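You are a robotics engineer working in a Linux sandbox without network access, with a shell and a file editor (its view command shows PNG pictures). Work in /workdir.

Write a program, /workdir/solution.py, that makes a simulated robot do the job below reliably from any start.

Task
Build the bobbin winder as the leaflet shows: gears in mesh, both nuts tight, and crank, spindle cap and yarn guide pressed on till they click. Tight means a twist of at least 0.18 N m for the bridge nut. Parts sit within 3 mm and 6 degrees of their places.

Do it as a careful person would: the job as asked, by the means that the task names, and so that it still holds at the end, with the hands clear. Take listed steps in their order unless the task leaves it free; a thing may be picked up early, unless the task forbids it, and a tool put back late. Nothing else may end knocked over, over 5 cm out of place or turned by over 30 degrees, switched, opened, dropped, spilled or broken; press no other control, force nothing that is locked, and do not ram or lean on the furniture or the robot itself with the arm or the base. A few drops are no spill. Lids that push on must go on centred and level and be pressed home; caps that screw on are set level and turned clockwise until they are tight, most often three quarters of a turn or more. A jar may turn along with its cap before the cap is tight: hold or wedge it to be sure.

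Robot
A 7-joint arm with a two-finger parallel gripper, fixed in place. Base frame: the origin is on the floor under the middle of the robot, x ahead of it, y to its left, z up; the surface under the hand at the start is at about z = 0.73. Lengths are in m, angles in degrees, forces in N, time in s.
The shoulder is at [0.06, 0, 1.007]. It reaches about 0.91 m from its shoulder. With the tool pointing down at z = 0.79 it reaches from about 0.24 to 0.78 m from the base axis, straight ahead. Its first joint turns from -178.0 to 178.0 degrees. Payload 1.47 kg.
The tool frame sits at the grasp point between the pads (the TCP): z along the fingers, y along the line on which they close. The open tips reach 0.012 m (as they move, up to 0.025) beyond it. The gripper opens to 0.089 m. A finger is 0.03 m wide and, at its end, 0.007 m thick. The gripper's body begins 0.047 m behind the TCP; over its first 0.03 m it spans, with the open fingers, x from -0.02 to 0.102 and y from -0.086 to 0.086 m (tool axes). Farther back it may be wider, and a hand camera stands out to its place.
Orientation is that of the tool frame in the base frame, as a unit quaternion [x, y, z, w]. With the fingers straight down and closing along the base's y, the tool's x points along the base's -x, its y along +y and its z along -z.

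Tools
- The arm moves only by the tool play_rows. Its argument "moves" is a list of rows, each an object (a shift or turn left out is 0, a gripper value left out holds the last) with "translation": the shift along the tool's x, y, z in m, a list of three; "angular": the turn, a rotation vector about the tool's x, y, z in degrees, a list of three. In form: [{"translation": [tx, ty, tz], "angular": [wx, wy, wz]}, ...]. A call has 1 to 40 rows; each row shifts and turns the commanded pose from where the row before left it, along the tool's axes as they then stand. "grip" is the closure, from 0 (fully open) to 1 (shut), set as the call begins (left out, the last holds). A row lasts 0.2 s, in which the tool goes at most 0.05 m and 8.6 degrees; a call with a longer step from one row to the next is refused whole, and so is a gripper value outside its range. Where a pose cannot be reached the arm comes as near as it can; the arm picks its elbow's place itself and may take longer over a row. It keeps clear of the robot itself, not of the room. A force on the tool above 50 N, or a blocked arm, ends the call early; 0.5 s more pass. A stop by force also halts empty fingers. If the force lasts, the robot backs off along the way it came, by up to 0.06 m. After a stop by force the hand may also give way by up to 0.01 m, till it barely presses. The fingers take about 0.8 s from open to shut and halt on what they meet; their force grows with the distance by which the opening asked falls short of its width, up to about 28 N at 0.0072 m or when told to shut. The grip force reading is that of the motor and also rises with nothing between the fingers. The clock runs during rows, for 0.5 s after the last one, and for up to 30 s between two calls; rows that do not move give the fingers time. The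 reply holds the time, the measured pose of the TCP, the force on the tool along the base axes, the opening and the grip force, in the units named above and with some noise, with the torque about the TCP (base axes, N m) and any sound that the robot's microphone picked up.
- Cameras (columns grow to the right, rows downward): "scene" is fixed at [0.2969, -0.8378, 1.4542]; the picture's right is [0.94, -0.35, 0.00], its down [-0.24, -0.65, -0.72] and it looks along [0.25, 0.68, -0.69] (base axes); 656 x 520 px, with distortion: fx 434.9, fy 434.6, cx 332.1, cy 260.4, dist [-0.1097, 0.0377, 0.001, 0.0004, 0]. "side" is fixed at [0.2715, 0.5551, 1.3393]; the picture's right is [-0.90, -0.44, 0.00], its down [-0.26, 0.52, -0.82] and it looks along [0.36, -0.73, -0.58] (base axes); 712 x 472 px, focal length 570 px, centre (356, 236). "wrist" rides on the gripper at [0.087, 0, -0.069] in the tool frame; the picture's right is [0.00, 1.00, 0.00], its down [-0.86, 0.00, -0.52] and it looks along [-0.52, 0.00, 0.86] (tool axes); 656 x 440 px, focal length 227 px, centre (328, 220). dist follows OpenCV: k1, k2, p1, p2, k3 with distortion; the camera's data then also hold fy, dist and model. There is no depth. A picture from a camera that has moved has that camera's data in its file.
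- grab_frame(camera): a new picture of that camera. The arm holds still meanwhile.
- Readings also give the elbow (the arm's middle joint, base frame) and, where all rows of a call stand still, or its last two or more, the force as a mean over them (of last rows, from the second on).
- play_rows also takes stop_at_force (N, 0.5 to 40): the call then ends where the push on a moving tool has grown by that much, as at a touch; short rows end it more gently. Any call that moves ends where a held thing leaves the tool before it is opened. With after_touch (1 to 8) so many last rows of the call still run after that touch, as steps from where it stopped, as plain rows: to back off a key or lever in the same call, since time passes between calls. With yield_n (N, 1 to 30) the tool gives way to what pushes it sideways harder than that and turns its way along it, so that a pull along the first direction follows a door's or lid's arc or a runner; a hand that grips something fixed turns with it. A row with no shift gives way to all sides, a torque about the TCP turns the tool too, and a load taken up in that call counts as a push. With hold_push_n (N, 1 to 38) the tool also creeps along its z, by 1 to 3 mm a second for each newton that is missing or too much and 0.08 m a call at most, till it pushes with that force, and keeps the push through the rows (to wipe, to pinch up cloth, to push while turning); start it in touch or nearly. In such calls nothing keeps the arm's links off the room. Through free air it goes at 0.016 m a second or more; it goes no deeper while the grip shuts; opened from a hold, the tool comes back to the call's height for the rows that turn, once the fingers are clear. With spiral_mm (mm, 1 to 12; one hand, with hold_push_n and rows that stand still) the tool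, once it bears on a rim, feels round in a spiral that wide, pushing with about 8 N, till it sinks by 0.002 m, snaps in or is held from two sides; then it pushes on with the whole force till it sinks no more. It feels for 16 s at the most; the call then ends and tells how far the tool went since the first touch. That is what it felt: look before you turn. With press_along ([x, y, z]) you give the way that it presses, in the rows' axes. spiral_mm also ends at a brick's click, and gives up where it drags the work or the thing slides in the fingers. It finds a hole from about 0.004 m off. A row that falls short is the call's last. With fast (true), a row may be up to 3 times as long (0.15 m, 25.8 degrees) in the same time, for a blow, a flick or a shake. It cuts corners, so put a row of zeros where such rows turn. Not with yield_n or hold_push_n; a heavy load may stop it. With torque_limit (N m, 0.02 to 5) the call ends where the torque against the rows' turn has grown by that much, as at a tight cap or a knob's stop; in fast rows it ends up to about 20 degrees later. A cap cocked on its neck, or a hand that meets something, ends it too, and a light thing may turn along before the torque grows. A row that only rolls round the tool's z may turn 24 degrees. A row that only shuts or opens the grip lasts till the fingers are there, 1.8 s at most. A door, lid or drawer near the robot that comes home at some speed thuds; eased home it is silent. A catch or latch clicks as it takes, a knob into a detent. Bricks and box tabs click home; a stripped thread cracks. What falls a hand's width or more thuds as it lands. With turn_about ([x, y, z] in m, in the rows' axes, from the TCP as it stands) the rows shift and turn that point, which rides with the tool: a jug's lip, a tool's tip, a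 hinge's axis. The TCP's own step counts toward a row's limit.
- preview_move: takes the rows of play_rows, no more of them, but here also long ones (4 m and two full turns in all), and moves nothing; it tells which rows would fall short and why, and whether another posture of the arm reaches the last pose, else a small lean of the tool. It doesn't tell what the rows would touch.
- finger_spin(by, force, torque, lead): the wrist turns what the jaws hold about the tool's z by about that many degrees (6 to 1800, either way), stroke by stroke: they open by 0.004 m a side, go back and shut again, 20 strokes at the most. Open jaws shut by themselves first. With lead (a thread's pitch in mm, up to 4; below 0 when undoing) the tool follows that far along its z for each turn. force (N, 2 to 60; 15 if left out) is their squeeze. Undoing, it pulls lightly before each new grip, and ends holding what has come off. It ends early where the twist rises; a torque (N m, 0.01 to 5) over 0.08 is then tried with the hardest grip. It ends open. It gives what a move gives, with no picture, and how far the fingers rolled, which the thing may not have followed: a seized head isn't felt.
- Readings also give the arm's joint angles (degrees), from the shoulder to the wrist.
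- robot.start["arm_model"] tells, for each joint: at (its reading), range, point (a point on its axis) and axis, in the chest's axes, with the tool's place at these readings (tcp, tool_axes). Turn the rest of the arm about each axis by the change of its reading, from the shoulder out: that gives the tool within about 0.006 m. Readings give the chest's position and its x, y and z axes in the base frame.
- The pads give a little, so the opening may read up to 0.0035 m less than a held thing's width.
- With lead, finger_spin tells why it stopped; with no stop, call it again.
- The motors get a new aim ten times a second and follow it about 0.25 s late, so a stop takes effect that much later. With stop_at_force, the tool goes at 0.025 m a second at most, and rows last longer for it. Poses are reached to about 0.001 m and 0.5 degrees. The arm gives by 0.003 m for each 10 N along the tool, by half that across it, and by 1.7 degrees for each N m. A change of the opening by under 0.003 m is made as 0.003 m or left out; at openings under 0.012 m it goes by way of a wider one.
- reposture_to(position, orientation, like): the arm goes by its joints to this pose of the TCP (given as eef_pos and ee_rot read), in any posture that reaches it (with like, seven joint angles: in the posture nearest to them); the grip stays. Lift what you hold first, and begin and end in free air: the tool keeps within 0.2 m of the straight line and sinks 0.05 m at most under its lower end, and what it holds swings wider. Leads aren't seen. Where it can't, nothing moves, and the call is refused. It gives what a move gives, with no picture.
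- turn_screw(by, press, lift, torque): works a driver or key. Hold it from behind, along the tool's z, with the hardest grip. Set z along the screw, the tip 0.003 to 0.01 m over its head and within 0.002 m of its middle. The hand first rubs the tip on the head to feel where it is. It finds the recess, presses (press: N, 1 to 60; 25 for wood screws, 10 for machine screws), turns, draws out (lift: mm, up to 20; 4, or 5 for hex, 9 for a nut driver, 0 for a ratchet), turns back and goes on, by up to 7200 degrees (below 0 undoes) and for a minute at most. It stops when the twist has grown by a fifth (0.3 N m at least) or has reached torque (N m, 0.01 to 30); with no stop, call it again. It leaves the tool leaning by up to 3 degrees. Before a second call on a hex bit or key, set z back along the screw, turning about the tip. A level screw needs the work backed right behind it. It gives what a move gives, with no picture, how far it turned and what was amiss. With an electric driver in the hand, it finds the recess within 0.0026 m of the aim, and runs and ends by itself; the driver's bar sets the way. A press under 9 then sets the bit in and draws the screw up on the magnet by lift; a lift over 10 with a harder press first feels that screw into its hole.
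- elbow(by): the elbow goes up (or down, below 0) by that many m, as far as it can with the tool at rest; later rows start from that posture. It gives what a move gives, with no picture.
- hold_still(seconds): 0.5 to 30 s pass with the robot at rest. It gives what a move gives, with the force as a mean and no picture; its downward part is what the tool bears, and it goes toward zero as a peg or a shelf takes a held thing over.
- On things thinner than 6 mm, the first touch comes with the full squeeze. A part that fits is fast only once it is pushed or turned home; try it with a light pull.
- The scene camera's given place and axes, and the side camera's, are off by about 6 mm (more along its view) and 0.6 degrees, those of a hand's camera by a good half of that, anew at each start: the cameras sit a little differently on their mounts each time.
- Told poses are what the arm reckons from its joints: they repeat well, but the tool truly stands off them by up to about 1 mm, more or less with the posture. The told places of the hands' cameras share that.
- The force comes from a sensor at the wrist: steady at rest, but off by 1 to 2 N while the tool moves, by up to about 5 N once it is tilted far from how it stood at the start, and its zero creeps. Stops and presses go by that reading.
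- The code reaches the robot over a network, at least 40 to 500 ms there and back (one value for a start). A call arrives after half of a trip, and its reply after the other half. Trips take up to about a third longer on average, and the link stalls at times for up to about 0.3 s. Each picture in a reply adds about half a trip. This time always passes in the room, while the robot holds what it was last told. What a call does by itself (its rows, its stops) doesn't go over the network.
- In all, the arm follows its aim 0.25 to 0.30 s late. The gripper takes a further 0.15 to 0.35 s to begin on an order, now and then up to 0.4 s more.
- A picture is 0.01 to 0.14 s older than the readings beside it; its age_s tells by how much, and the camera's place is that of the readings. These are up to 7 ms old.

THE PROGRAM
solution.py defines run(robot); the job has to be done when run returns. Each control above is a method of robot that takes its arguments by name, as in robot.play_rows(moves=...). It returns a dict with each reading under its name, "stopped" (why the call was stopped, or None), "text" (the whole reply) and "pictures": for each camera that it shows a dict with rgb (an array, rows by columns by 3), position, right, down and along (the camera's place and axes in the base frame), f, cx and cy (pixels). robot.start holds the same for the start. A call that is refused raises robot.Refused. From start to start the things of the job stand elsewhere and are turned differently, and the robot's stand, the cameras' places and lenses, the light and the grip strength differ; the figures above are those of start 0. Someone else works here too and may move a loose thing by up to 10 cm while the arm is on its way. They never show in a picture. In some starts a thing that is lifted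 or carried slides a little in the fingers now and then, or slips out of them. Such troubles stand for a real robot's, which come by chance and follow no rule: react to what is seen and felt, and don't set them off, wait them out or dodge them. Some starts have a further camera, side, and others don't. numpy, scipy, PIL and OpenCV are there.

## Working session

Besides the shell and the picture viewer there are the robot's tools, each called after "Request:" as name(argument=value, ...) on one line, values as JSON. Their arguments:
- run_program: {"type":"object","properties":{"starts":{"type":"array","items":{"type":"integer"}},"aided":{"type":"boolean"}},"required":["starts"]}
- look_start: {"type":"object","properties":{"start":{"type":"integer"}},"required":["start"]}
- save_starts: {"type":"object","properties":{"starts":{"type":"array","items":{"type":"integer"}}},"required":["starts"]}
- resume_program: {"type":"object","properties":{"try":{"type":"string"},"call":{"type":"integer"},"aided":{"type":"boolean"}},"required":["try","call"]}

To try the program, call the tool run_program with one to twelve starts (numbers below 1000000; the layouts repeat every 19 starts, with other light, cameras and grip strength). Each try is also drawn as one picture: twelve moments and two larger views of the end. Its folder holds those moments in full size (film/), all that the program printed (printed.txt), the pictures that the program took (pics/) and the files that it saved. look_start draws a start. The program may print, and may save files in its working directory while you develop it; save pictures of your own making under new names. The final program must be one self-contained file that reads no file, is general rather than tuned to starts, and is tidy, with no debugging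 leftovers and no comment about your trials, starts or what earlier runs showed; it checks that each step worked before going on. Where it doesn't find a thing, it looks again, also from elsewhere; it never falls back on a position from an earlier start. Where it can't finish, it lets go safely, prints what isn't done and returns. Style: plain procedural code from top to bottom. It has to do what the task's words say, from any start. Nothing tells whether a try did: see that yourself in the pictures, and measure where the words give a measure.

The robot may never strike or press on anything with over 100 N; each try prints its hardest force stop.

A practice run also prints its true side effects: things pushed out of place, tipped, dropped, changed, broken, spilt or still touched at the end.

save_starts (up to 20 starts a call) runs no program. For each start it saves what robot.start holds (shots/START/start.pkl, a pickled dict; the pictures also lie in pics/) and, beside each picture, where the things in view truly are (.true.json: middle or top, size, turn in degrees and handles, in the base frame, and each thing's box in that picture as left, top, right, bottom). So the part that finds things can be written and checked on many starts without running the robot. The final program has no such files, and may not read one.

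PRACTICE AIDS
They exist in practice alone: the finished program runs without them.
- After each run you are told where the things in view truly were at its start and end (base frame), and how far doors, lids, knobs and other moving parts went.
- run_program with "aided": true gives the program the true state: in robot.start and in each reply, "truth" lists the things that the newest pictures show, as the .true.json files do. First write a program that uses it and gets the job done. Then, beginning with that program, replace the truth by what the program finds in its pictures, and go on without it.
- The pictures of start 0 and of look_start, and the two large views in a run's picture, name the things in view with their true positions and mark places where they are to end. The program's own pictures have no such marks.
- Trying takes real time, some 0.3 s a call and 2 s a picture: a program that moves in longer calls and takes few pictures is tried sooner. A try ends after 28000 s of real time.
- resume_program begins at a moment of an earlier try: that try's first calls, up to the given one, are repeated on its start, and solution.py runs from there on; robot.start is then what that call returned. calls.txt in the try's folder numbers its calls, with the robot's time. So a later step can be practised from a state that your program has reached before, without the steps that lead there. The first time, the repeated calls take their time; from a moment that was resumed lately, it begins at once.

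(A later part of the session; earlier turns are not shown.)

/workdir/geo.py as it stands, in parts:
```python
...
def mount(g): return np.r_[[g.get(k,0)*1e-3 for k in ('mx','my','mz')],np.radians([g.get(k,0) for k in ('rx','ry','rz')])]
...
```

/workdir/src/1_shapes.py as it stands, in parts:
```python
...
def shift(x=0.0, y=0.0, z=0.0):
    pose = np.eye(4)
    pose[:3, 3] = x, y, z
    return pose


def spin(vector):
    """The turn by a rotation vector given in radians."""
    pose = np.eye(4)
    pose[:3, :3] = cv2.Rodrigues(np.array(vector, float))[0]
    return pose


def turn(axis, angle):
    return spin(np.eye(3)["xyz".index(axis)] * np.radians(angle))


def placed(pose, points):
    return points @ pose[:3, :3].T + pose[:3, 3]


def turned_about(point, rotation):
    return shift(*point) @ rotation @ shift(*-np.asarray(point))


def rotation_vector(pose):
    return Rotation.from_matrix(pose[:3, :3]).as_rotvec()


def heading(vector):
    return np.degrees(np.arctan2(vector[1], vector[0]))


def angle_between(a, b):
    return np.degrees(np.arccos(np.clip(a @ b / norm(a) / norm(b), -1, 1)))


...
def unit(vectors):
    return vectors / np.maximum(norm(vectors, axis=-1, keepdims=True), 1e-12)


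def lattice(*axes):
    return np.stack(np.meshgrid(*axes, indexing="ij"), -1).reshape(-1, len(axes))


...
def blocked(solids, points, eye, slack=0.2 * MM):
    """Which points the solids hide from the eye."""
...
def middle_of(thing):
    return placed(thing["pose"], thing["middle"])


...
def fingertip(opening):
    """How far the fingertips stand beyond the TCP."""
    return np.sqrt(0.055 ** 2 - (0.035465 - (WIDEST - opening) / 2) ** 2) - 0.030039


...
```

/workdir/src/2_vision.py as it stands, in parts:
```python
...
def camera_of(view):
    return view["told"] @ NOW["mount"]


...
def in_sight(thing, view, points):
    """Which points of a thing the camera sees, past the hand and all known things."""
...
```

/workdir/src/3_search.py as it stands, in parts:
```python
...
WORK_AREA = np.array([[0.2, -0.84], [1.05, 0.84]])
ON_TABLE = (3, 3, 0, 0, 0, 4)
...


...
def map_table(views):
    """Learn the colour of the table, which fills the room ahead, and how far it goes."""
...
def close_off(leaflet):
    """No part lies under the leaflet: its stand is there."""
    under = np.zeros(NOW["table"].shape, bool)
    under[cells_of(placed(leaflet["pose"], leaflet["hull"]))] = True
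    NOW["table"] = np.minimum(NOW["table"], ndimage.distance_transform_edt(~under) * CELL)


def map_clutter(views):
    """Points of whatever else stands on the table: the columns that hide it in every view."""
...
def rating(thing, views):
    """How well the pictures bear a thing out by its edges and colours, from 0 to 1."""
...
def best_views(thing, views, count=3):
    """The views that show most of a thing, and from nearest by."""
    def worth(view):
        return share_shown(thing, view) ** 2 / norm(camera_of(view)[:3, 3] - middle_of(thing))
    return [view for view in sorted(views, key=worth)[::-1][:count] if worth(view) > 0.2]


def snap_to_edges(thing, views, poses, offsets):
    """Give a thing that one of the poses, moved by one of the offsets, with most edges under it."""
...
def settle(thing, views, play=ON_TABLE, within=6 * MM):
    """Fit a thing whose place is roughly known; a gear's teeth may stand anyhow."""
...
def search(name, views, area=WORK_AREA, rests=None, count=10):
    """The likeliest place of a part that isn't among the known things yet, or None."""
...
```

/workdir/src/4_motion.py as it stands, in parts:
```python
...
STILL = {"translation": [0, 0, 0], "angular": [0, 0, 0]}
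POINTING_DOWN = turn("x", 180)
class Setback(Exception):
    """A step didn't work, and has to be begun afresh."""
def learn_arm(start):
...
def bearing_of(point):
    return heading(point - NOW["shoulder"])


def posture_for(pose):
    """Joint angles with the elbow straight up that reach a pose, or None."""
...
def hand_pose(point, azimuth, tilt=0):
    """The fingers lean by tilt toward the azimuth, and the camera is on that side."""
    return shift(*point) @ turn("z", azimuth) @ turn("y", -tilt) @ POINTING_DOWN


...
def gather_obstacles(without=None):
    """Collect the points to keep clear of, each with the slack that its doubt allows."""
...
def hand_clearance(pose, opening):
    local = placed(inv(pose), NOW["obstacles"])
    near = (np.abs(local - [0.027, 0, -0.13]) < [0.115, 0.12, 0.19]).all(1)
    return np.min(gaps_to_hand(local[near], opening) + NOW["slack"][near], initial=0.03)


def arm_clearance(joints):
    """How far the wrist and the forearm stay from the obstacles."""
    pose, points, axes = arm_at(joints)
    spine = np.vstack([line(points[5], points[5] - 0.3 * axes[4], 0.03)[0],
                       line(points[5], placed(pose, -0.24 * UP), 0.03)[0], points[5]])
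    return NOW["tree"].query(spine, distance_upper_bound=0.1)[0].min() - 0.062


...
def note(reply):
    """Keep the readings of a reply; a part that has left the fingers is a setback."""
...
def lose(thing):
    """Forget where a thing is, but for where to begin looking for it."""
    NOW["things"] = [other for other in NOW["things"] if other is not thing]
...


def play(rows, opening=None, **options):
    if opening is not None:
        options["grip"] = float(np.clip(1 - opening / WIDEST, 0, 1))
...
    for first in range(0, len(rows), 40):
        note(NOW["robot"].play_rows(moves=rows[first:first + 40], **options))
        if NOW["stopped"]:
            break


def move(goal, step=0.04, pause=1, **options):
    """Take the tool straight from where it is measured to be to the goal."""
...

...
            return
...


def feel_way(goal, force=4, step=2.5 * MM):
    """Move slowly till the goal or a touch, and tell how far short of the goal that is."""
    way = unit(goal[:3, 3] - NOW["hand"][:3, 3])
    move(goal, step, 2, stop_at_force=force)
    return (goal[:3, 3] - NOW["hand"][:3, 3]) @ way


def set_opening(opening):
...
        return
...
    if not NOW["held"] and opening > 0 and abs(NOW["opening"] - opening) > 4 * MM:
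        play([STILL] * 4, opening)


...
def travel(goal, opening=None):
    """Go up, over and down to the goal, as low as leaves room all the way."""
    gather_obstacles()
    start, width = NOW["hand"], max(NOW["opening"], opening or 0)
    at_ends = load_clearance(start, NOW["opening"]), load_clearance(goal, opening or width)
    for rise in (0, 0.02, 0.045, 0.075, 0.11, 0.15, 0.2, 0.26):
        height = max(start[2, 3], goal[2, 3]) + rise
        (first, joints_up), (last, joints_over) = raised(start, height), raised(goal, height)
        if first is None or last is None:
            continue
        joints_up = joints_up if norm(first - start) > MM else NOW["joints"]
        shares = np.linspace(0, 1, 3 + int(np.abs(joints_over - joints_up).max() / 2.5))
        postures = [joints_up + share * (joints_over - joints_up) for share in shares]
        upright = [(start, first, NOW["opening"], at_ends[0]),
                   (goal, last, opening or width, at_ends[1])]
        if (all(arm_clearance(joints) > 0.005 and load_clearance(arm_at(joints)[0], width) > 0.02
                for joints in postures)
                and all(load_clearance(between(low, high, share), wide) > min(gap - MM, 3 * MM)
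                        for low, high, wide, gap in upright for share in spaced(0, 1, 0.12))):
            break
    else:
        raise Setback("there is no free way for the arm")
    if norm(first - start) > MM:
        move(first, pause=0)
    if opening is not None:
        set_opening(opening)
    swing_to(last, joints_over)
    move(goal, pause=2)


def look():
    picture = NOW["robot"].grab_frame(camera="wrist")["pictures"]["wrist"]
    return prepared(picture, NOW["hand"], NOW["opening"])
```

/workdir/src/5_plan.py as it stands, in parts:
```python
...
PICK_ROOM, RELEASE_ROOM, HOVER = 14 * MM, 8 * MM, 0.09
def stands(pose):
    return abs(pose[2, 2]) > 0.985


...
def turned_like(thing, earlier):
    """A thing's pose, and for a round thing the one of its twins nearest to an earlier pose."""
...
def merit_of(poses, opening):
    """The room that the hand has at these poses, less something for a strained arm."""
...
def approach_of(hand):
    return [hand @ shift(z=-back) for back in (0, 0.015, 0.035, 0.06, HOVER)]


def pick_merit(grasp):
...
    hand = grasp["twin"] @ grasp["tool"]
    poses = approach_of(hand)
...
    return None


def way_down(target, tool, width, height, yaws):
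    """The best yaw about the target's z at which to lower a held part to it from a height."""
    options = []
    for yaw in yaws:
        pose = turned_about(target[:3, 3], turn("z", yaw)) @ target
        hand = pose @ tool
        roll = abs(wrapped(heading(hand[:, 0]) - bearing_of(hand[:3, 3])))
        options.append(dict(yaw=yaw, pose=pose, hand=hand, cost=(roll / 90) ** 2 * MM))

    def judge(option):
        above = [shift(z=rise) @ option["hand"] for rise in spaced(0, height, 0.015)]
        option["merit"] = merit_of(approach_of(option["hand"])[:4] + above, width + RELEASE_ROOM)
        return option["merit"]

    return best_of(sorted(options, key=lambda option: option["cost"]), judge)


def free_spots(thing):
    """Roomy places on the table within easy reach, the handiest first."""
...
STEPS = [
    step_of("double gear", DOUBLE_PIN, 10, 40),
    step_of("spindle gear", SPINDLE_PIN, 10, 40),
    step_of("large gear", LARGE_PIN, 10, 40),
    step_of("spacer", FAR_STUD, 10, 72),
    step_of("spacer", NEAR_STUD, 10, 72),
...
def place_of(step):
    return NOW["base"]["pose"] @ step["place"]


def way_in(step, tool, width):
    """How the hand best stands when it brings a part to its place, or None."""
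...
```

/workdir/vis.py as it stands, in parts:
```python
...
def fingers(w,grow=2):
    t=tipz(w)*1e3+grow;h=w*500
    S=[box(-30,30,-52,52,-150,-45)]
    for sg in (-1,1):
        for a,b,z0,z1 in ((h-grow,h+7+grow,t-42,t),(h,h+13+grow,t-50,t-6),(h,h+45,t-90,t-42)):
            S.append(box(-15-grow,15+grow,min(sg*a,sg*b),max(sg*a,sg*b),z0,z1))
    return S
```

View /workdir/v/a.png

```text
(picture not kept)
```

```bash
cd /workdir && python - <<'E'
p='src/5_plan.py';s=open(p).read()
a=s.index('def pick_merit');b=s.index('def way_down')
s=s[:a]+'''def pick_merit(grasp):
    """The merit of a grasp; where room is short, the fingers open less for it."""
    hand = grasp["twin"] @ grasp["tool"]
    poses = approach_of(hand)
    for room, doubt in ((PICK_ROOM, 0), (PICK_ROOM / 2, 5 * MM)):
        grasp["opening"] = grasp["width"] + room
        merit = merit_of(poses[:-1] + [shift(z=0.03) @ hand] + poses[-1:], grasp["opening"])
        if merit is not None:
            return merit - doubt
    return None


'''+s[b:]
open(p,'w').write(s)
p='src/3_search.py';s=open(p).read()
s=s.replace("    NOW['dbg'] = found\n","")
open(p,'w').write(s)
E
cat > src/6_job.py <<'E'
# ------------------------------------------------- keeping track of things

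WANTED = ["base", "leaflet"] + [step["name"] for step in STEPS]


def loose_parts():
    return [thing for thing in NOW["things"] if not thing["fitted"] and thing is not NOW["held"]]


def views_from(poses):
    views = []
    for pose in poses:
        try:
            travel(pose, WIDEST)
            views.append(look())
        except Setback as setback:
            print(f"One view is left out: {setback}.")
    return views


def views_of_table(offset):
    """Pictures from two arcs round the shoulder."""
    centre = shift(*NOW["shoulder"][:2], TABLE + 0.25)
    return views_from([centre @ turn("z", bearing + offset) @ hand_pose([radius, 0, 0], 0, 30)
                       for radius, bearings in ((0.38, (48, 16, -16, -48)),
                                                (0.63, (-50, -25, 0, 25, 50)))
                       for bearing in bearings])


def views_of_place(point, height):
    """Pictures of one place from three sides."""
    centre = shift(*point[:2], TABLE + height) @ turn("z", bearing_of(point))
    poses = [centre @ turn("z", azimuth) @ hand_pose([-back, 0, 0], 0, tilt)
             for azimuth, back, tilt in ((-90, 0.02, 0), (0, 0.03, 0), (0, 0.1, 30), (90, 0.02, 0))]
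    return views_from([pose for pose in poses if posture_for(pose) is not None])


def find_base(views):
    """Find the base plate, and learn from its edges how the camera sits on its mount."""
    map_table(views)
    base = search("base", views)
    if base is None:
        raise Setback("the base plate isn't in sight")
    base["fitted"] = True
    NOW["things"].append(base)
    NOW["base"] = base
    fit(base, views, (5, 5, 0, 0, 0, 3), (9, 7, 5, 4, 3, 2, 1.5, 1.5), mount_play=MOUNT_PLAY)
    views += views_of_place(middle_of(base), 0.19)
    fit(base, views, (3, 3, 0, 0, 0, 1), (4, 3, 2, 1.5, 1.5, 1.5), mount_play=MOUNT_PLAY)


def share_in_sight(thing, view):
    eye = placed(inv(thing["pose"]), camera_of(view)[:3, 3])
    points = (thing["skin"] + 0.3 * MM * thing["normals"])[::3]
    points = points[~blocked(thing["solids"], points, eye)]
    return in_sight(thing, view, points).mean()


def is_there(thing, views, least=0.3):
    """Fit a loose thing anew, and tell whether the pictures bear it out."""
    settle(thing, views)
    return rating(thing, views) > least


def check_loose_parts(views, parts):
    """Forget those of the parts that the pictures should show and don't; tell if there are any."""
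    known = len(NOW["things"])
    for thing in parts:
        shown = [view for view in best_views(thing, views) if share_in_sight(thing, view) > 0.7]
        before = thing["pose"]
        if shown and not is_there(thing, shown, 0.25):
            lose(thing)
        elif norm(thing["pose"][:3, 3] - before[:3, 3]) < 3 * MM:
            thing["pose"] = before
    return len(NOW["things"]) < known


def missing():
    names = [thing["name"] for thing in NOW["things"]]
    return [name for name in KIT for _ in range(WANTED.count(name) - names.count(name))]


def take_stock():
    """Look the table over, and find whatever isn't known or is no longer where it was."""
    views = views_of_table((0, 9, -9)[NOW["surveys"] % 3])
    NOW["surveys"] += 1
    if NOW["base"] is None:
        find_base(views)
    check_loose_parts(views, loose_parts())
    for place in NOW["lost"].values():
        views += views_of_place(place, 0.21)
    for name in missing():
        thing = None
        if name in NOW["lost"]:
            area = NOW["lost"][name][:2] + np.array([[-0.15], [0.15]])
            thing = search(name, views, area)
        thing = thing or search(name, views, rests=KIT[name]["rests"][:2 if name == "crank" else 1])
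        thing = thing or search(name, views)
        if thing:
            NOW["things"].append(thing)
            NOW["lost"].pop(name, None)
        if thing and name == "leaflet":
            thing["fitted"] = True
            close_off(thing)
    map_clutter(views)


# ------------------------------------------------------ taking and putting

def choose_part(step):
    """A loose part for a step and the grasp to take it with."""
    if not any(thing["name"] == step["name"] for thing in loose_parts()):
        take_stock()
    parts = [thing for thing in loose_parts() if thing["name"] == step["name"]]
    parts.sort(key=lambda thing: norm(middle_of(thing) - place_of(step)[:3, 3]))
    for planner in (grasp_to_fit, grasp_to_move):
        for thing in parts:
            gather_obstacles(thing)
            grasp = planner(thing, step)
            if grasp:
                return thing, grasp
    for thing in parts:
        lose(thing)
    raise Setback(f"the {step['name']} " + ("can't be reached" if parts else "isn't in sight"))


def take(thing, grasp):
    """Close in on a part, looking twice on the way, grip it and lift it."""
    hand = grasp["twin"] @ grasp["tool"]
    travel(hand @ shift(z=-HOVER), grasp["opening"])
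    for back in (0.035, 0):
        view = look()
        near = [other for other in loose_parts() if other is not thing
                and norm(middle_of(other) - middle_of(thing)) < 0.2 + other["size"]]
        if not is_there(thing, [view]):
            lose(thing)
        if check_loose_parts([view], near) or thing["name"] in missing():
            take_stock()
            raise Setback("something isn't where it was")
        twin = turned_like(thing, grasp["twin"])
        if norm((twin @ grasp["tool"] - hand)[:3, 3]) > 6 * MM:
            raise Setback(f"the {thing['name']} stands a little elsewhere")
        hand = twin @ grasp["tool"]
        reach(hand @ shift(z=-back - 0.012) if back else hand @ shift(z=-0.035))
        if not back and feel_way(hand, step=4 * MM) > 3 * MM:
            raise Setback(f"the fingers met something beside the {thing['name']}")
    set_opening(0)
    if abs(NOW["opening"] - grasp["width"]) > 3.5 * MM:
        lose(thing)
        raise Setback(f"the fingers didn't get hold of the {thing['name']}")
    centred = shift(y=-(inv(NOW["hand"]) @ hand)[1, 3])
    thing.update({"in hand": centred @ inv(NOW["hand"]) @ twin, "width": grasp["width"]})
    thing["pose"] = NOW["hand"] @ thing["in hand"]
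    NOW["held"] = thing
    check_hold(look(), first=True)
    move(shift(z=0.03) @ NOW["hand"], 0.01)


def check_hold(view, first=False):
    """See how the part sits between the fingers."""
    thing, hand = NOW["held"], NOW["hand"]
    expected = thing["pose"] = hand @ thing["in hand"]
    spins = np.arange(0, thing["period"], 2.5) if first and thing["period"] < 360 else []
    span = np.arange(-12, 12.1, 1) * MM
    snap_to_edges(thing, [view], [expected @ turn("z", angle) for angle in np.r_[0, spins]],
                  np.zeros((1, 3)) if first else lattice(span, [0], span) @ hand[:3, :3].T)
    fit(thing, [view], (2, 0.5, 2, 0, 3, 2), (3, 2, 1.5, 1.5), hand[:3, :3])
    if first:
        thing["seen in hand"] = inv(hand) @ thing["pose"]
        thing["in hand"] = inv(hand) @ turned_like(dict(thing, pose=expected), thing["pose"])
        return
    slid = inv(hand) @ thing["pose"] @ inv(thing["seen in hand"])
    if norm(placed(slid, thing["in hand"][:3, 3]) - thing["in hand"][:3, 3]) > 2 * MM:
        thing["in hand"], thing["seen in hand"] = [slid @ thing[key]
                                                   for key in ("in hand", "seen in hand")]


def let_go():
    """Open the fingers a little and draw them back."""
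    thing, hand = NOW["held"], NOW["hand"]
    NOW["held"] = None
    reach(hand)
    set_opening(thing["width"] + RELEASE_ROOM)
    move(hand @ shift(z=-0.06), 0.012)
    return thing


def resting(thing, pose):
    """The pose nearest to this one in which a thing rests on the table."""
    ups = [rest[2, :3] for rest in thing["rests"]]
    if thing["period"] < 360:
        ups = [placed(turn("z", heading(pose[2]) - heading(up)), up) for up in ups]
    up = pose[:3, :3] @ max(ups, key=lambda up: up @ pose[2, :3])
    pose = turned_about(placed(pose, thing["middle"]), spin(np.cross(up, UP))) @ pose
    return shift(z=TABLE - placed(pose, thing["hull"])[:, 2].min()) @ pose


def set_down(hand):
    """Set the part down on the table, with the hand at about this pose."""
    thing = NOW["held"]
    travel(shift(z=0.03) @ hand)
    check_hold(look())
    pose = resting(thing, hand @ thing["in hand"])
    hand = pose @ inv(thing["in hand"])
    reach(shift(z=0.01) @ hand)
    feel_way(shift(z=-3 * MM) @ hand, 3, 1.5 * MM)
    let_go()["pose"] = pose


def get_clear():
    """After a setback: put down what is held, and take the hand away from the work."""
    for _ in range(3):
        try:
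            play([STILL] * 4)
            thing = NOW["held"]
            if thing is None:
                if 2 * MM < NOW["opening"] < 0.07 and NOW["squeezing"]:
                    set_opening(NOW["opening"] + RELEASE_ROOM)
                reach(NOW["hand"] @ shift(z=-0.05))
                return
            lift_clear()
            stance = resting(thing, thing["pose"])
            downs = [way_down(shift(*(spot - placed(stance, thing["middle"])) * [1, 1, 0]) @ stance,
                              inv(thing["in hand"]), thing["width"], 0.03, range(0, 360, 15))
                     for spot in free_spots(thing)]
            for down in [down for down in downs if down][:1]:
                set_down(down["hand"])
                return
        except Setback as setback:
            print(f"While getting clear: {setback}.")


def lift_clear():
    """Lift the part straight up till it is off any pin."""
    thing = NOW["held"]
    gather_obstacles()
    near = norm(NOW["obstacles"][:, :2] - middle_of(thing)[:2], axis=1) < thing["size"]
    top = np.max(NOW["obstacles"][near, 2], initial=TABLE) + 0.015
    rise = top - placed(thing["pose"], thing["hull"])[:, 2].min()
    if rise > 0:
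        feel_way(shift(z=rise) @ NOW["hand"], 15, 5 * MM)


# ---------------------------------------------------------------- building

def roll(angle, rate=20, **options):
    """Turn the hand about its own axis, clockwise as seen from behind it."""
    count = int(abs(angle) / rate) + 1
    play([{"translation": [0, 0, 0], "angular": [0, 0, float(angle / count)]}] * count
         + [STILL] * 2, **options)


def thread_on(step):
    """Bring the held part over its pin and lower it by feel till it rests."""
    thing = NOW["held"]
    gather_obstacles()
    way = way_in(step, inv(thing["in hand"]), thing["width"])
    if way is None:
        raise Setback(f"there is no room to bring the {thing['name']} in")
    over = step["entry"] - step["rest"]
    travel(shift(z=over + 0.02) @ way["hand"])
    check_hold(look())
    hand = way["pose"] @ inv(thing["in hand"])
    reach(shift(z=over + 5 * MM) @ hand)
    downward = (-hand[2, :3]).tolist()
    for attempt in range(7):
        feel_way(shift(z=-2.5 * MM) @ hand)
        height = NOW["hand"][2, 3] - hand[2, 3]
        if height < 1.5 * MM:
            return
        if "gear" in thing["name"] and height < over - 8 * MM:
            roll((0.9 if attempt % 2 else -0.9) * min(thing["period"], 14), 1.5, hold_push_n=3)
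        else:
            play([STILL] * 5, hold_push_n=8, spiral_mm=5, press_along=downward)
        hand = shift(*(NOW["hand"] - hand)[:2, 3]) @ hand
        reach(shift(z=NOW["hand"][2, 3] - hand[2, 3] + 1.5 * MM) @ hand, 1)
    raise Setback(f"the {thing['name']} doesn't go home")


def free_roll(hand, opening, way):
    """How far the hand can roll one way before it nears something or the end of its wrist."""
    angle = 0
    while (abs(NOW["joints"][6] + angle + 4 * way) < 150 and abs(angle) < 100
           and hand_clearance(hand @ turn("z", angle + 4 * way), opening) > 3 * MM):
        angle += 4 * way
    return angle


def tighten(step):
    """Run the nut that is in the fingers down its thread, stroke by stroke, till it is tight."""
    nut = NOW["held"]
    opening = nut["width"] + RELEASE_ROOM
    roll(60 * 0 + free_roll(NOW["hand"], opening, 1), 8, hold_push_n=4)
    hand = hand_pose(np.r_[middle_of(nut)[:2], place_of(step)[2, 3] + 3 * MM + fingertip(0.026)],
                     heading(NOW["hand"][:, 0]))
    NOW["held"] = None
    nut.update(pose=place_of(step), fitted=True)
    set_opening(opening)
    reach(hand)
    stroke, turned = -free_roll(hand, opening, -1), 0
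    stroke = min(240, stroke)
    twists = []
    while turned < 3200 and stroke > 20:
        roll(-stroke)
        set_opening(0)
        if abs(NOW["opening"] - nut["width"]) > 3.5 * MM:
            break
        roll(stroke, 12)
        loaded = NOW["twist"]
        set_opening(opening)
        twists.append(NOW["twist"] - loaded)
        turned += stroke
        if len(twists) > 1 and twists[-1] > 0.21 or min(twists[-2:]) > 0.1 and len(twists) > 1:
            break
        reach(hand)
    move(shift(z=0.06) @ NOW["hand"], 0.012)
    return max(twists, default=0) >= 0.18


def press_home(thing, top):
    """Press on a part with shut fingers, harder and harder, till it clicks."""
    gather_obstacles(thing)
    way = way_down(thing["pose"] @ shift(z=top + fingertip(0)), POINTING_DOWN, 0, 0.03,
                   range(0, 360, 15))
    if way is None:
        raise Setback(f"there is no room to press on the {thing['name']}")
    travel(shift(z=0.025) @ way["hand"], 0)
    feel_way(shift(z=-5 * MM) @ way["hand"], 3)
    # Under a push the arm gives outward; leaning the push inward makes up for that.
    inward = unit((NOW["shoulder"] - way["hand"][:3, 3]) * [1, 1, 0])
    along = unit((0.2 * inward - UP) @ way["hand"][:3, :3]).tolist()
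    for force in (12, 20, 27, 33, 38, 38):
        if not NOW["clicked"]:
            play([STILL] * 6, hold_push_n=force, press_along=along)
    reach(shift(z=0.05) @ way["hand"])
    return NOW["clicked"]


PRESS_HEIGHTS = {"crank": 16 * MM, "spindle cap": 18 * MM, "yarn guide": 66 * MM}


def fit_part(step):
    """Fetch the part of a step and fit it; tell whether it is fast."""
    while True:
        thing, grasp = choose_part(step)
        take(thing, grasp)
        if "down" not in grasp:
            break
        set_down(grasp["down"] @ grasp["tool"])
    NOW["clicked"] = False
    thread_on(step)
    if step["name"] == "nut":
        return tighten(step)
    let_go()
    seat = place_of(step)
    thing.update(pose=turned_like(dict(thing, pose=seat), thing["pose"]), fitted=True)
    if step["name"] in PRESS_HEIGHTS:
        return press_home(thing, PRESS_HEIGHTS[step["name"]])
    return True


def do_step(step):
    for _ in range(8):
        try:
            return fit_part(step)
        except Setback as setback:
            print(f"Beginning again: {setback}.")
            get_clear()
    return False


def run(robot):
    NOW.update(robot=robot, mount=np.eye(4), things=[], held=None, base=None, lost={}, surveys=0,
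               clicked=False, squeezing=False, bumps=np.zeros((0, 3)), clutter=np.zeros((0, 3)))
    learn_arm(robot.start)
    note(robot.start)
    left = list(STEPS)
    while left and do_step(left[0]):
        left.pop(0)
    get_clear()
    if left:
        print("Not done: " + ", ".join(step["name"] for step in left) + ".")
    else:
        print("The bobbin winder is built.")
E
python - <<'E'
p='/workdir/src/4_motion.py';s=open(p).read()
s=s.replace('''    NOW["lost"].append((thing["name"], middle_of(thing)))''','''    NOW["lost"][thing["name"]] = middle_of(thing)''')
s=s.replace('''        options["grip"] = float(np.clip(1 - opening / WIDEST, 0, 1))
''','''        options["grip"] = float(np.clip(1 - opening / WIDEST, 0, 1))
        NOW["squeezing"] = opening == 0
''')
s=s.replace('''def feel_way(''','''def reach(goal, tries=3):
    """Move to the goal, and make up for what the arm falls short by."""
    for _ in range(tries):
        miss = inv(NOW["hand"]) @ goal
        if norm(miss[:3, 3]) < 0.5 * MM and norm(rotation_vector(miss)) < np.radians(0.25):
            return
        move(goal, 0.015, 2)


def feel_way(''')
s=s.replace('''def set_opening(opening):
    play([STILL], opening)
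''','''def set_opening(opening):
    if opening > 0 and not NOW["squeezing"] and abs(NOW["opening"] - opening) < MM:
        return
    play([STILL] * (1 if opening else 2), opening)
''')
s=s.replace('''    return NOW["tree"].query(spine, distance_upper_bound=0.1)[0].min() - 0.062''','''    return NOW["tree"].query(spine, distance_upper_bound=0.1)[0].min() - 0.062''')
open(p,'w').write(s)
p='/workdir/src/3_search.py';s=open(p).read()
s=s.replace("ON_TABLE = (3, 3, 0, 0, 0, 4)\n","ON_TABLE = (3, 3, 0, 0, 0, 4)\nMOUNT_PLAY = (4, 4, 4, 0.5, 0.5, 0.5)\n")
open(p,'w').write(s)
E
```

```text
(no output)
```

```bash
cd /workdir && python - <<'E'
p='src/6_job.py';s=open(p).read()
a=s.index('def take(thing, grasp)');b=s.index('def resting')
s=s[:a]+'''def take(thing, grasp):
    """Close in on a part, looking twice on the way, grip it and lift it."""
    if not stands(thing["pose"]):
        thing["pose"] = grasp["twin"]
    hand = grasp["twin"] @ grasp["tool"]
    travel(hand @ shift(z=-HOVER), grasp["opening"])
    for _ in range(2):
        view = look()
        near = [other for other in loose_parts() if other is not thing
                and norm(middle_of(other) - middle_of(thing)) < 0.15 + other["size"]]
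        gone = not is_there(thing, [view])
        if gone:
            lose(thing)
        if check_loose_parts([view], near) or gone:
            take_stock()
            raise Setback("something is no longer where it was")
        planned, hand = hand, turned_like(thing, grasp["twin"]) @ grasp["tool"]
        if norm((hand - planned)[:3, 3]) > 6 * MM:
            raise Setback(f"the {thing['name']} stands a little elsewhere")
        reach(hand @ shift(z=-0.035))
    if feel_way(hand, step=4 * MM) > 3 * MM:
        raise Setback(f"the fingers met something beside the {thing['name']}")
    set_opening(0)
    if abs(NOW["opening"] - grasp["width"]) > 3.5 * MM:
        lose(thing)
        raise Setback(f"the fingers didn't get hold of the {thing['name']}")
    centred = shift(y=-(inv(NOW["hand"]) @ hand)[1, 3])
    thing.update({"in hand": centred @ inv(NOW["hand"]) @ thing["pose"], "width": grasp["width"]})
    NOW["held"] = thing
    thing["first seen"] = seen_in_hand(look(), thing["in hand"], 0)
    move(shift(z=0.03) @ NOW["hand"], 0.01)


def seen_in_hand(view, expected, within):
    """The held part's pose in the tool frame, as a picture has it."""
    thing, hand = NOW["held"], NOW["hand"]
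    span = np.arange(-within, within + 0.1) * MM
    snap_to_edges(thing, [view], [hand @ expected], lattice(span, [0], span) @ hand[:3, :3].T)
    fit(thing, [view], (2, 0.5, 2, 0, 3, 2), (3, 2, 1.5, 1.5), hand[:3, :3])
    return inv(hand) @ thing["pose"]


def check_hold():
    """See whether the part has slid between the fingers since it was gripped."""
    thing = NOW["held"]
    seen = seen_in_hand(look(), thing["first seen"], 10)
    slid = seen @ inv(thing["first seen"])
    if norm((slid @ thing["in hand"] - thing["in hand"])[:3, 3]) > 2 * MM:
        thing.update({"in hand": slid @ thing["in hand"], "first seen": seen})


def let_go():
    """Open the fingers a little and draw them back."""
    thing, hand = NOW["held"], NOW["hand"]
    NOW["held"] = None
    set_opening(thing["width"] + RELEASE_ROOM)
    move(hand @ shift(z=-0.06), 0.012)
    return thing


'''+s[b:]
s=s.replace("check_hold(look())","check_hold()")
s=s.replace('''            roll((0.9 if attempt % 2 else -0.9) * min(thing["period"], 14), 1.5, hold_push_n=3)''','''            roll((-1) ** attempt * min(thing["period"], 24), 1.5, hold_push_n=3)''')
a=s.index('def free_roll');b=s.index('def press_home')
s=s[:a]+'''def free_roll(hand, opening, step):
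    """How far the hand can roll one way before it nears something or the end of its wrist."""
    angle = 0
    while (abs(NOW["joints"][6] + angle + step) < 120
           and hand_clearance(hand @ turn("z", angle + step), opening) > 3 * MM):
        angle += step
    return angle


def tighten(step):
    """Run the nut that is in the fingers down its thread, stroke by stroke, till it is tight."""
    nut = NOW["held"]
    opening = nut["width"] + RELEASE_ROOM
    height = place_of(step)[2, 3] + 3.5 * MM + fingertip(nut["width"])
    hand = hand_pose(np.r_[middle_of(nut)[:2], height], heading(NOW["hand"][:, 0]))
    ahead, back = free_roll(hand, opening, 3), free_roll(hand, opening, -3)
    roll(ahead, 8, hold_push_n=4)
    hand, stroke = hand @ turn("z", ahead), max(ahead - back, 20)
    NOW["held"] = None
    nut.update(pose=place_of(step), fitted=True)
    set_opening(opening)
    twist = 0
    for _ in range(int(3000 / stroke) + 2):
        reach(hand, 1)
        angle = stroke if twist < 0.05 else min(stroke, 45)
        roll(-angle)
        set_opening(0)
        if abs(NOW["opening"] - nut["width"]) > 3.5 * MM:
            break
        roll(angle, 12, sink=MM)
        loaded = NOW["twist"]
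        set_opening(opening)
        before, twist = twist, NOW["twist"] - loaded
        if twist > 0.21 or min(before, twist) > 0.1:
            break
    move(shift(z=0.06) @ NOW["hand"], 0.012)
    return twist >= 0.18


'''+s[b:]
s=s.replace('''def roll(angle, rate=20, **options):
    """Turn the hand about its own axis, clockwise as seen from behind it."""
    count = int(abs(angle) / rate) + 1
    play([{"translation": [0, 0, 0], "angular": [0, 0, float(angle / count)]}] * count
         + [STILL] * 2, **options)
''','''def roll(angle, rate=20, sink=0.0, **options):
    """Turn the hand about its own axis, clockwise as seen from behind it."""
    count = int(abs(angle) / rate) + 1
    play([dict(STILL, translation=[0, 0, sink])]
         + [dict(STILL, angular=[0, 0, float(angle / count)])] * count + [STILL], **options)
''')
open(p,'w').write(s)
E
cat > dbg.py <<'E'


# ======================= DEV WRAPPER
import pickle, time, traceback
np.set_printoptions(precision=4, suppress=True, linewidth=220)
DBG = dict(views=[], f=open('trace.txt', 'w'), clock=0, n=0, truth=[], depth=0)
_print = print
def tr(*a):
    _print('%4d %6.1f' % (DBG['n'], DBG['clock']), ' ' * DBG['depth'], *a, file=DBG['f'], flush=True)
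def print(*a):
    tr('PRINT', *a); _print('[%d]' % DBG['clock'], *a)
SKIP = ('clock','eef_pos','ee_rot','force','wrist_torque','opening','grip_force','joint angles','elbow','chest position','chest axes','mean force')
class Spy:
    def __init__(s, robot): s.r = robot; s.start = robot.start; s.Refused = robot.Refused
    def __getattr__(s, name):
        def call(**k):
            r = getattr(s.r, name)(**k); DBG['n'] += 1
            if 'truth' in r: DBG['truth'] = r['truth']
            if name != 'grab_frame':
                DBG['clock'] = r['clock']
                txt = ' / '.join(l.split('; the commanded')[0].replace('the force on the tool changed by as much as was asked', 'touch')[:200] for l in r['text'].split('\n') if l.split(':')[0] not in SKIP and 'joints allow' not in l)
                o = {a: (round(b, 2) if isinstance(b, float) else b) for a, b in k.items() if a in ('grip', 'stop_at_force', 'hold_push_n', 'spiral_mm')}
                tr('.', name[:4], len(k.get('moves', [])), *['%s=%s' % (a[:6], b) for a, b in o.items()], 'p', r['eef_pos'], 'F', r['force'], 'Tz', r['wrist_torque'][2], 'o', r['opening'], 'g', r['grip_force'], 'q', [round(x) for x in r['joint angles']], txt)
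            return r
        return call
NAMES = {'winder base': 'base', 'wooden bobbin': 'bobbin', 'bridge nut': 'nut'}
def versus(thing):
    T = [t for t in DBG['truth'] if NAMES.get(t['name'], t['name']) == thing['name']]
    if not T: return ''
    c = middle_of(thing); t = min(T, key=lambda t: norm(c - t['centre']))
    return 'err %s tilt %s' % (((c - t['centre']) * 1e3).round(1), t['tilt'])
def six(p): return (p[:3, 3] * 1e3).round(1).tolist() + np.degrees(rotation_vector(p)).round(1).tolist()
def wrap(name, before=None, after=None):
    f = globals()[name]
    def g(*a, **k):
        if before: tr(name.upper(), before(*a, **k))
        DBG['depth'] += 1; t0 = time.time()
        try: r = f(*a, **k)
        finally: DBG['depth'] -= 1
        if after: tr(name.upper(), '->', after(r, *a, **k), '(%.0fs)' % (time.time() - t0))
        return r
    globals()[name] = g
def _look(v):
    DBG['views'].append(dict(n=DBG['n'], hand=v['hand'], opening=v['opening'], truth=DBG['truth'], mount=NOW['mount'], held=NOW['held'] and NOW['held']['name'],
        things=[(t['name'], t['pose'], t['fitted']) for t in NOW['things']]))
    DBG['view'] = v
    return len(DBG['views']) - 1
def hd(h): return 'az %d tilt %d' % (heading(h[:, 0]), angle_between(h[:3, 2], -UP) * np.sign(h[2, 0] + 1e-9))
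wrap('look', after=_look)
wrap('do_step', lambda s: s['name'], lambda r, s: r)
wrap('take_stock', lambda: missing(), lambda r: (missing(), six(NOW['mount'])))
wrap('search', after=lambda r, n, *a, **k: r and (n, round(r['rating'], 2), middle_of(r)))
wrap('choose_part', after=lambda r, s: (middle_of(r[0]), hd(r[1]['twin'] @ r[1]['tool']), round(r[1]['opening'], 3), 'down' in r[1] and r[1]['down'][:2, 3]))
wrap('is_there', after=lambda r, t, v, *a: '%s %s %.2f %s' % (t['name'], r, rating(t, v), versus(t)))
wrap('seen_in_hand', after=lambda r, v, e, w: '%s chg %s seen-inhand %s rating %.2f %s' % (NOW['held']['name'], six(shift(*-e[:3, 3]) @ r @ inv(e) @ shift(*e[:3, 3])), ((r - NOW['held']['in hand'])[:3, 3] * 1e3).round(1), rating(NOW['held'], [v]), versus(NOW['held'])))
wrap('feel_way', after=lambda r, *a, **k: 'short %.1f' % (r * 1e3))
for n in ('set_down', 'thread_on', 'let_go', 'get_clear'): wrap(n, lambda *a: '')
for n in ('tighten', 'press_home'): wrap(n, lambda *a: '', lambda r, *a: r)
_run = run
def run(robot):
    try: _run(Spy(robot))
    except Exception: print(traceback.format_exc()[-900:])
    finally:
        pickle.dump(dict(views=DBG['views'], start={k: v for k, v in robot.start.items() if k != 'pictures'}, wood=NOW.get('wood'), table=NOW.get('table'), clutter=NOW.get('clutter')), open('log.pkl', 'wb'))
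E
cat > build.sh <<'E'
#!/bin/bash
cd /workdir
cat src/*.py > prog.py
if [ "$1" = dbg ]; then cat prog.py dbg.py > solution.py; else cp prog.py solution.py; fi
python -m py_compile solution.py && wc -l solution.py
E
chmod +x build.sh; ./build.sh dbg; python -m pyflakes prog.py 2>/dev/null
```

```text
1675 solution.py
```

Request:
run_program(starts=[19], aided=true)

```text
start 19: the program ran to its end; ended at 0 s after 0 calls; force stops 0; side effects: none; picture: runs/017_start19/film.png
truly, at the start (base frame, m): spindle gear middle [0.881, 0.115, 0.8], turned -85.0 degrees; double gear middle [0.657, 0.035, 0.748], turned 17.0 degrees; large gear middle [0.547, 0.18, 0.77], turned -1.0 degrees; spacer middle [0.743, -0.128, 0.749], turned 8.0 degrees; spacer middle [0.452, -0.125, 0.749], turned -8.0 degrees; bridge middle [0.677, -0.188, 0.735], turned 85.0 degrees; drive collar middle [0.614, -0.414, 0.736], turned -91.0 degrees; wooden bobbin middle [0.548, -0.513, 0.763], turned 70.0 degrees; tension disc middle [0.43, -0.558, 0.734], turned 52.0 degrees; tension weight middle [0.496, -0.396, 0.739], turned 40.0 degrees; bridge nut middle [0.424, -0.194, 0.736], turned 1.0 degrees; bridge nut middle [0.368, -0.32, 0.736], turned -118.0 degrees; crank middle [0.382, -0.426, 0.741], turned 22.0 degrees; spindle cap middle [0.56, -0.459, 0.739], turned -166.0 degrees; yarn guide middle [0.639, -0.496, 0.738], turned 14.0 degrees; winder base middle [0.563, -0.19, 0.766], turned -90.0 degrees
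truly, at the end (base frame, m): spindle gear middle [0.881, 0.115, 0.8], turned -85.0 degrees; double gear middle [0.657, 0.035, 0.748], turned 17.0 degrees; large gear middle [0.547, 0.18, 0.77], turned -1.0 degrees; spacer middle [0.743, -0.128, 0.749], turned 8.0 degrees; spacer middle [0.452, -0.125, 0.749], turned -8.0 degrees; bridge middle [0.677, -0.188, 0.735], turned 85.0 degrees; drive collar middle [0.614, -0.414, 0.736], turned -91.0 degrees; wooden bobbin middle [0.548, -0.513, 0.763], turned 70.0 degrees; tension disc middle [0.43, -0.558, 0.734], turned 52.0 degrees; tension weight middle [0.496, -0.396, 0.739], turned 40.0 degrees; bridge nut middle [0.424, -0.194, 0.736], turned 1.0 degrees; bridge nut middle [0.368, -0.32, 0.736], turned -118.0 degrees; crank middle [0.382, -0.426, 0.741], turned 22.0 degrees; spindle cap middle [0.56, -0.459, 0.739], turned -166.0 degrees; yarn guide middle [0.639, -0.496, 0.738], turned 14.0 degrees; winder base middle [0.563, -0.19, 0.766], turned -90.0 degrees
[0] One view is left out: there is no free way for the arm.
[0] One view is left out: there is no free way for the arm.
[0] One view is left out: there is no free way for the arm.
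[0] One view is left out: there is no free way for the arm.
[0] One view is left out: there is no free way for the arm.
[0] One view is left out: there is no free way for the arm.
[0] One view is left out: there is no free way for the arm.
[0] One view is left out: there is no free way for the arm.
[0] One view is left out: there is no free way for the arm.
[0] le "solution.py", line 1649, in g
    try: r = f(*a, **k)
             ~^^^^^^^^^
  File "solution.py", line 1342, in choose_part
    take_stock()
    ~~~~~~~~~~^^
  File "solution.py", line 1649, in g
    try: r = f(*a, **k)
             ~^^^^^^^^^
  File "solution.py", line 1317, in take_stock
    find_base(views)
    ~~~~~~~~~^^^^^^^
  File "solution.py", line 1269, in find_base
    map_table(views)
    ~~~~~~~~~^^^^^^^
  File "solution.py", line 517, in map_table
    NOW["wood"] = np.median(np.vstack(tones), 0)
                            ~~~~~~~~~^^^^^^^
    return _nx.concatenate(arrs, 0, dtype=dtype, casting=casting)
           ~~~~~~~~~~~~~~~^^^^^^^^^^^^^^^^^^^^^^^^^^^^^^^^^^^^^^^
ValueError: need at least one array to concatenate
```

```bash
cd /workdir && python - <<'E'
p='src/4_motion.py';s=open(p).read()
s=s.replace('''        if first is None or last is None:
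            continue
        joints_up = joints_up if norm(first - start) > MM else NOW["joints"]
''','''        if height < start[2, 3] + 2 * MM:
            first, joints_up = start, NOW["joints"]
        if first is None or last is None:
            continue
''')
s=s.replace("    if norm(first - start) > MM:\n        move(first, pause=0)","    if first is not start:\n        move(first, pause=0)")
open(p,'w').write(s)
p='src/6_job.py';s=open(p).read()
s=s.replace('''    NOW["surveys"] += 1
''','''    NOW["surveys"] += 1
    if not views:
        raise Setback("the table can't be looked over")
''')
open(p,'w').write(s)
E
./build.sh dbg
```

```text
1678 solution.py
```

Request:
run_program(starts=[19], aided=true)

```text
start 19: the program ran to its end; ended at 1124 s after 623 calls; force stops 0; side effects: bw nut0 on the floor; picture: runs/018_start19/film.png
truly, at the start (base frame, m): spindle gear middle [0.881, 0.115, 0.8], turned -85.0 degrees; double gear middle [0.657, 0.035, 0.748], turned 17.0 degrees; large gear middle [0.547, 0.18, 0.77], turned -1.0 degrees; spacer middle [0.743, -0.128, 0.749], turned 8.0 degrees; spacer middle [0.452, -0.125, 0.749], turned -8.0 degrees; bridge middle [0.677, -0.188, 0.735], turned 85.0 degrees; drive collar middle [0.614, -0.414, 0.736], turned -91.0 degrees; wooden bobbin middle [0.548, -0.513, 0.763], turned 70.0 degrees; tension disc middle [0.43, -0.558, 0.734], turned 52.0 degrees; tension weight middle [0.496, -0.396, 0.739], turned 40.0 degrees; bridge nut middle [0.424, -0.194, 0.736], turned 1.0 degrees; bridge nut middle [0.368, -0.32, 0.736], turned -118.0 degrees; crank middle [0.382, -0.426, 0.741], turned 22.0 degrees; spindle cap middle [0.56, -0.459, 0.739], turned -166.0 degrees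; yarn guide middle [0.639, -0.496, 0.738], turned 14.0 degrees; winder base middle [0.563, -0.19, 0.766], turned -90.0 degrees
truly, at the end (base frame, m): spindle gear middle [0.563, -0.23, 0.81], turned -171.0 degrees; double gear middle [0.562, -0.178, 0.758], turned -8.0 degrees; large gear middle [0.563, -0.118, 0.778], turned -29.0 degrees; spacer middle [0.562, -0.271, 0.759], turned 128.0 degrees; spacer middle [0.563, -0.055, 0.759], turned -83.0 degrees; bridge middle [0.563, -0.162, 0.783], turned -90.0 degrees; drive collar middle [0.614, -0.414, 0.736], turned -91.0 degrees; wooden bobbin middle [0.548, -0.513, 0.763], turned 70.0 degrees; tension disc middle [0.43, -0.558, 0.734], turned 52.0 degrees; tension weight middle [0.496, -0.396, 0.739], turned 40.0 degrees; bridge nut middle [-0.7, 1.444, 0.013], turned -93.0 degrees; bridge nut middle [0.368, -0.32, 0.736], turned -118.0 degrees; crank middle [0.382, -0.426, 0.741], turned 22.0 degrees; spindle cap middle [0.56, -0.459, 0.739], turned -166.0 degrees; yarn guide middle [0.639, -0.496, 0.738], turned 14.0 degrees; winder base middle [0.563, -0.19, 0.766], turned -90.0 degrees
[142] Beginning again: something is no longer where it was.
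[329] Beginning again: the spindle gear doesn't go home.
[429] Beginning again: the spindle gear doesn't go home.
[525] Beginning again: the spindle gear doesn't go home.
[628] Beginning again: the spindle gear doesn't go home.
[738] Beginning again: the spindle gear doesn't go home.
[839] Beginning again: the spindle gear doesn't go home.
[1124] Not done: nut, nut, crank, drive collar, bobbin, spindle cap, tension disc, yarn guide, tension weight.
```

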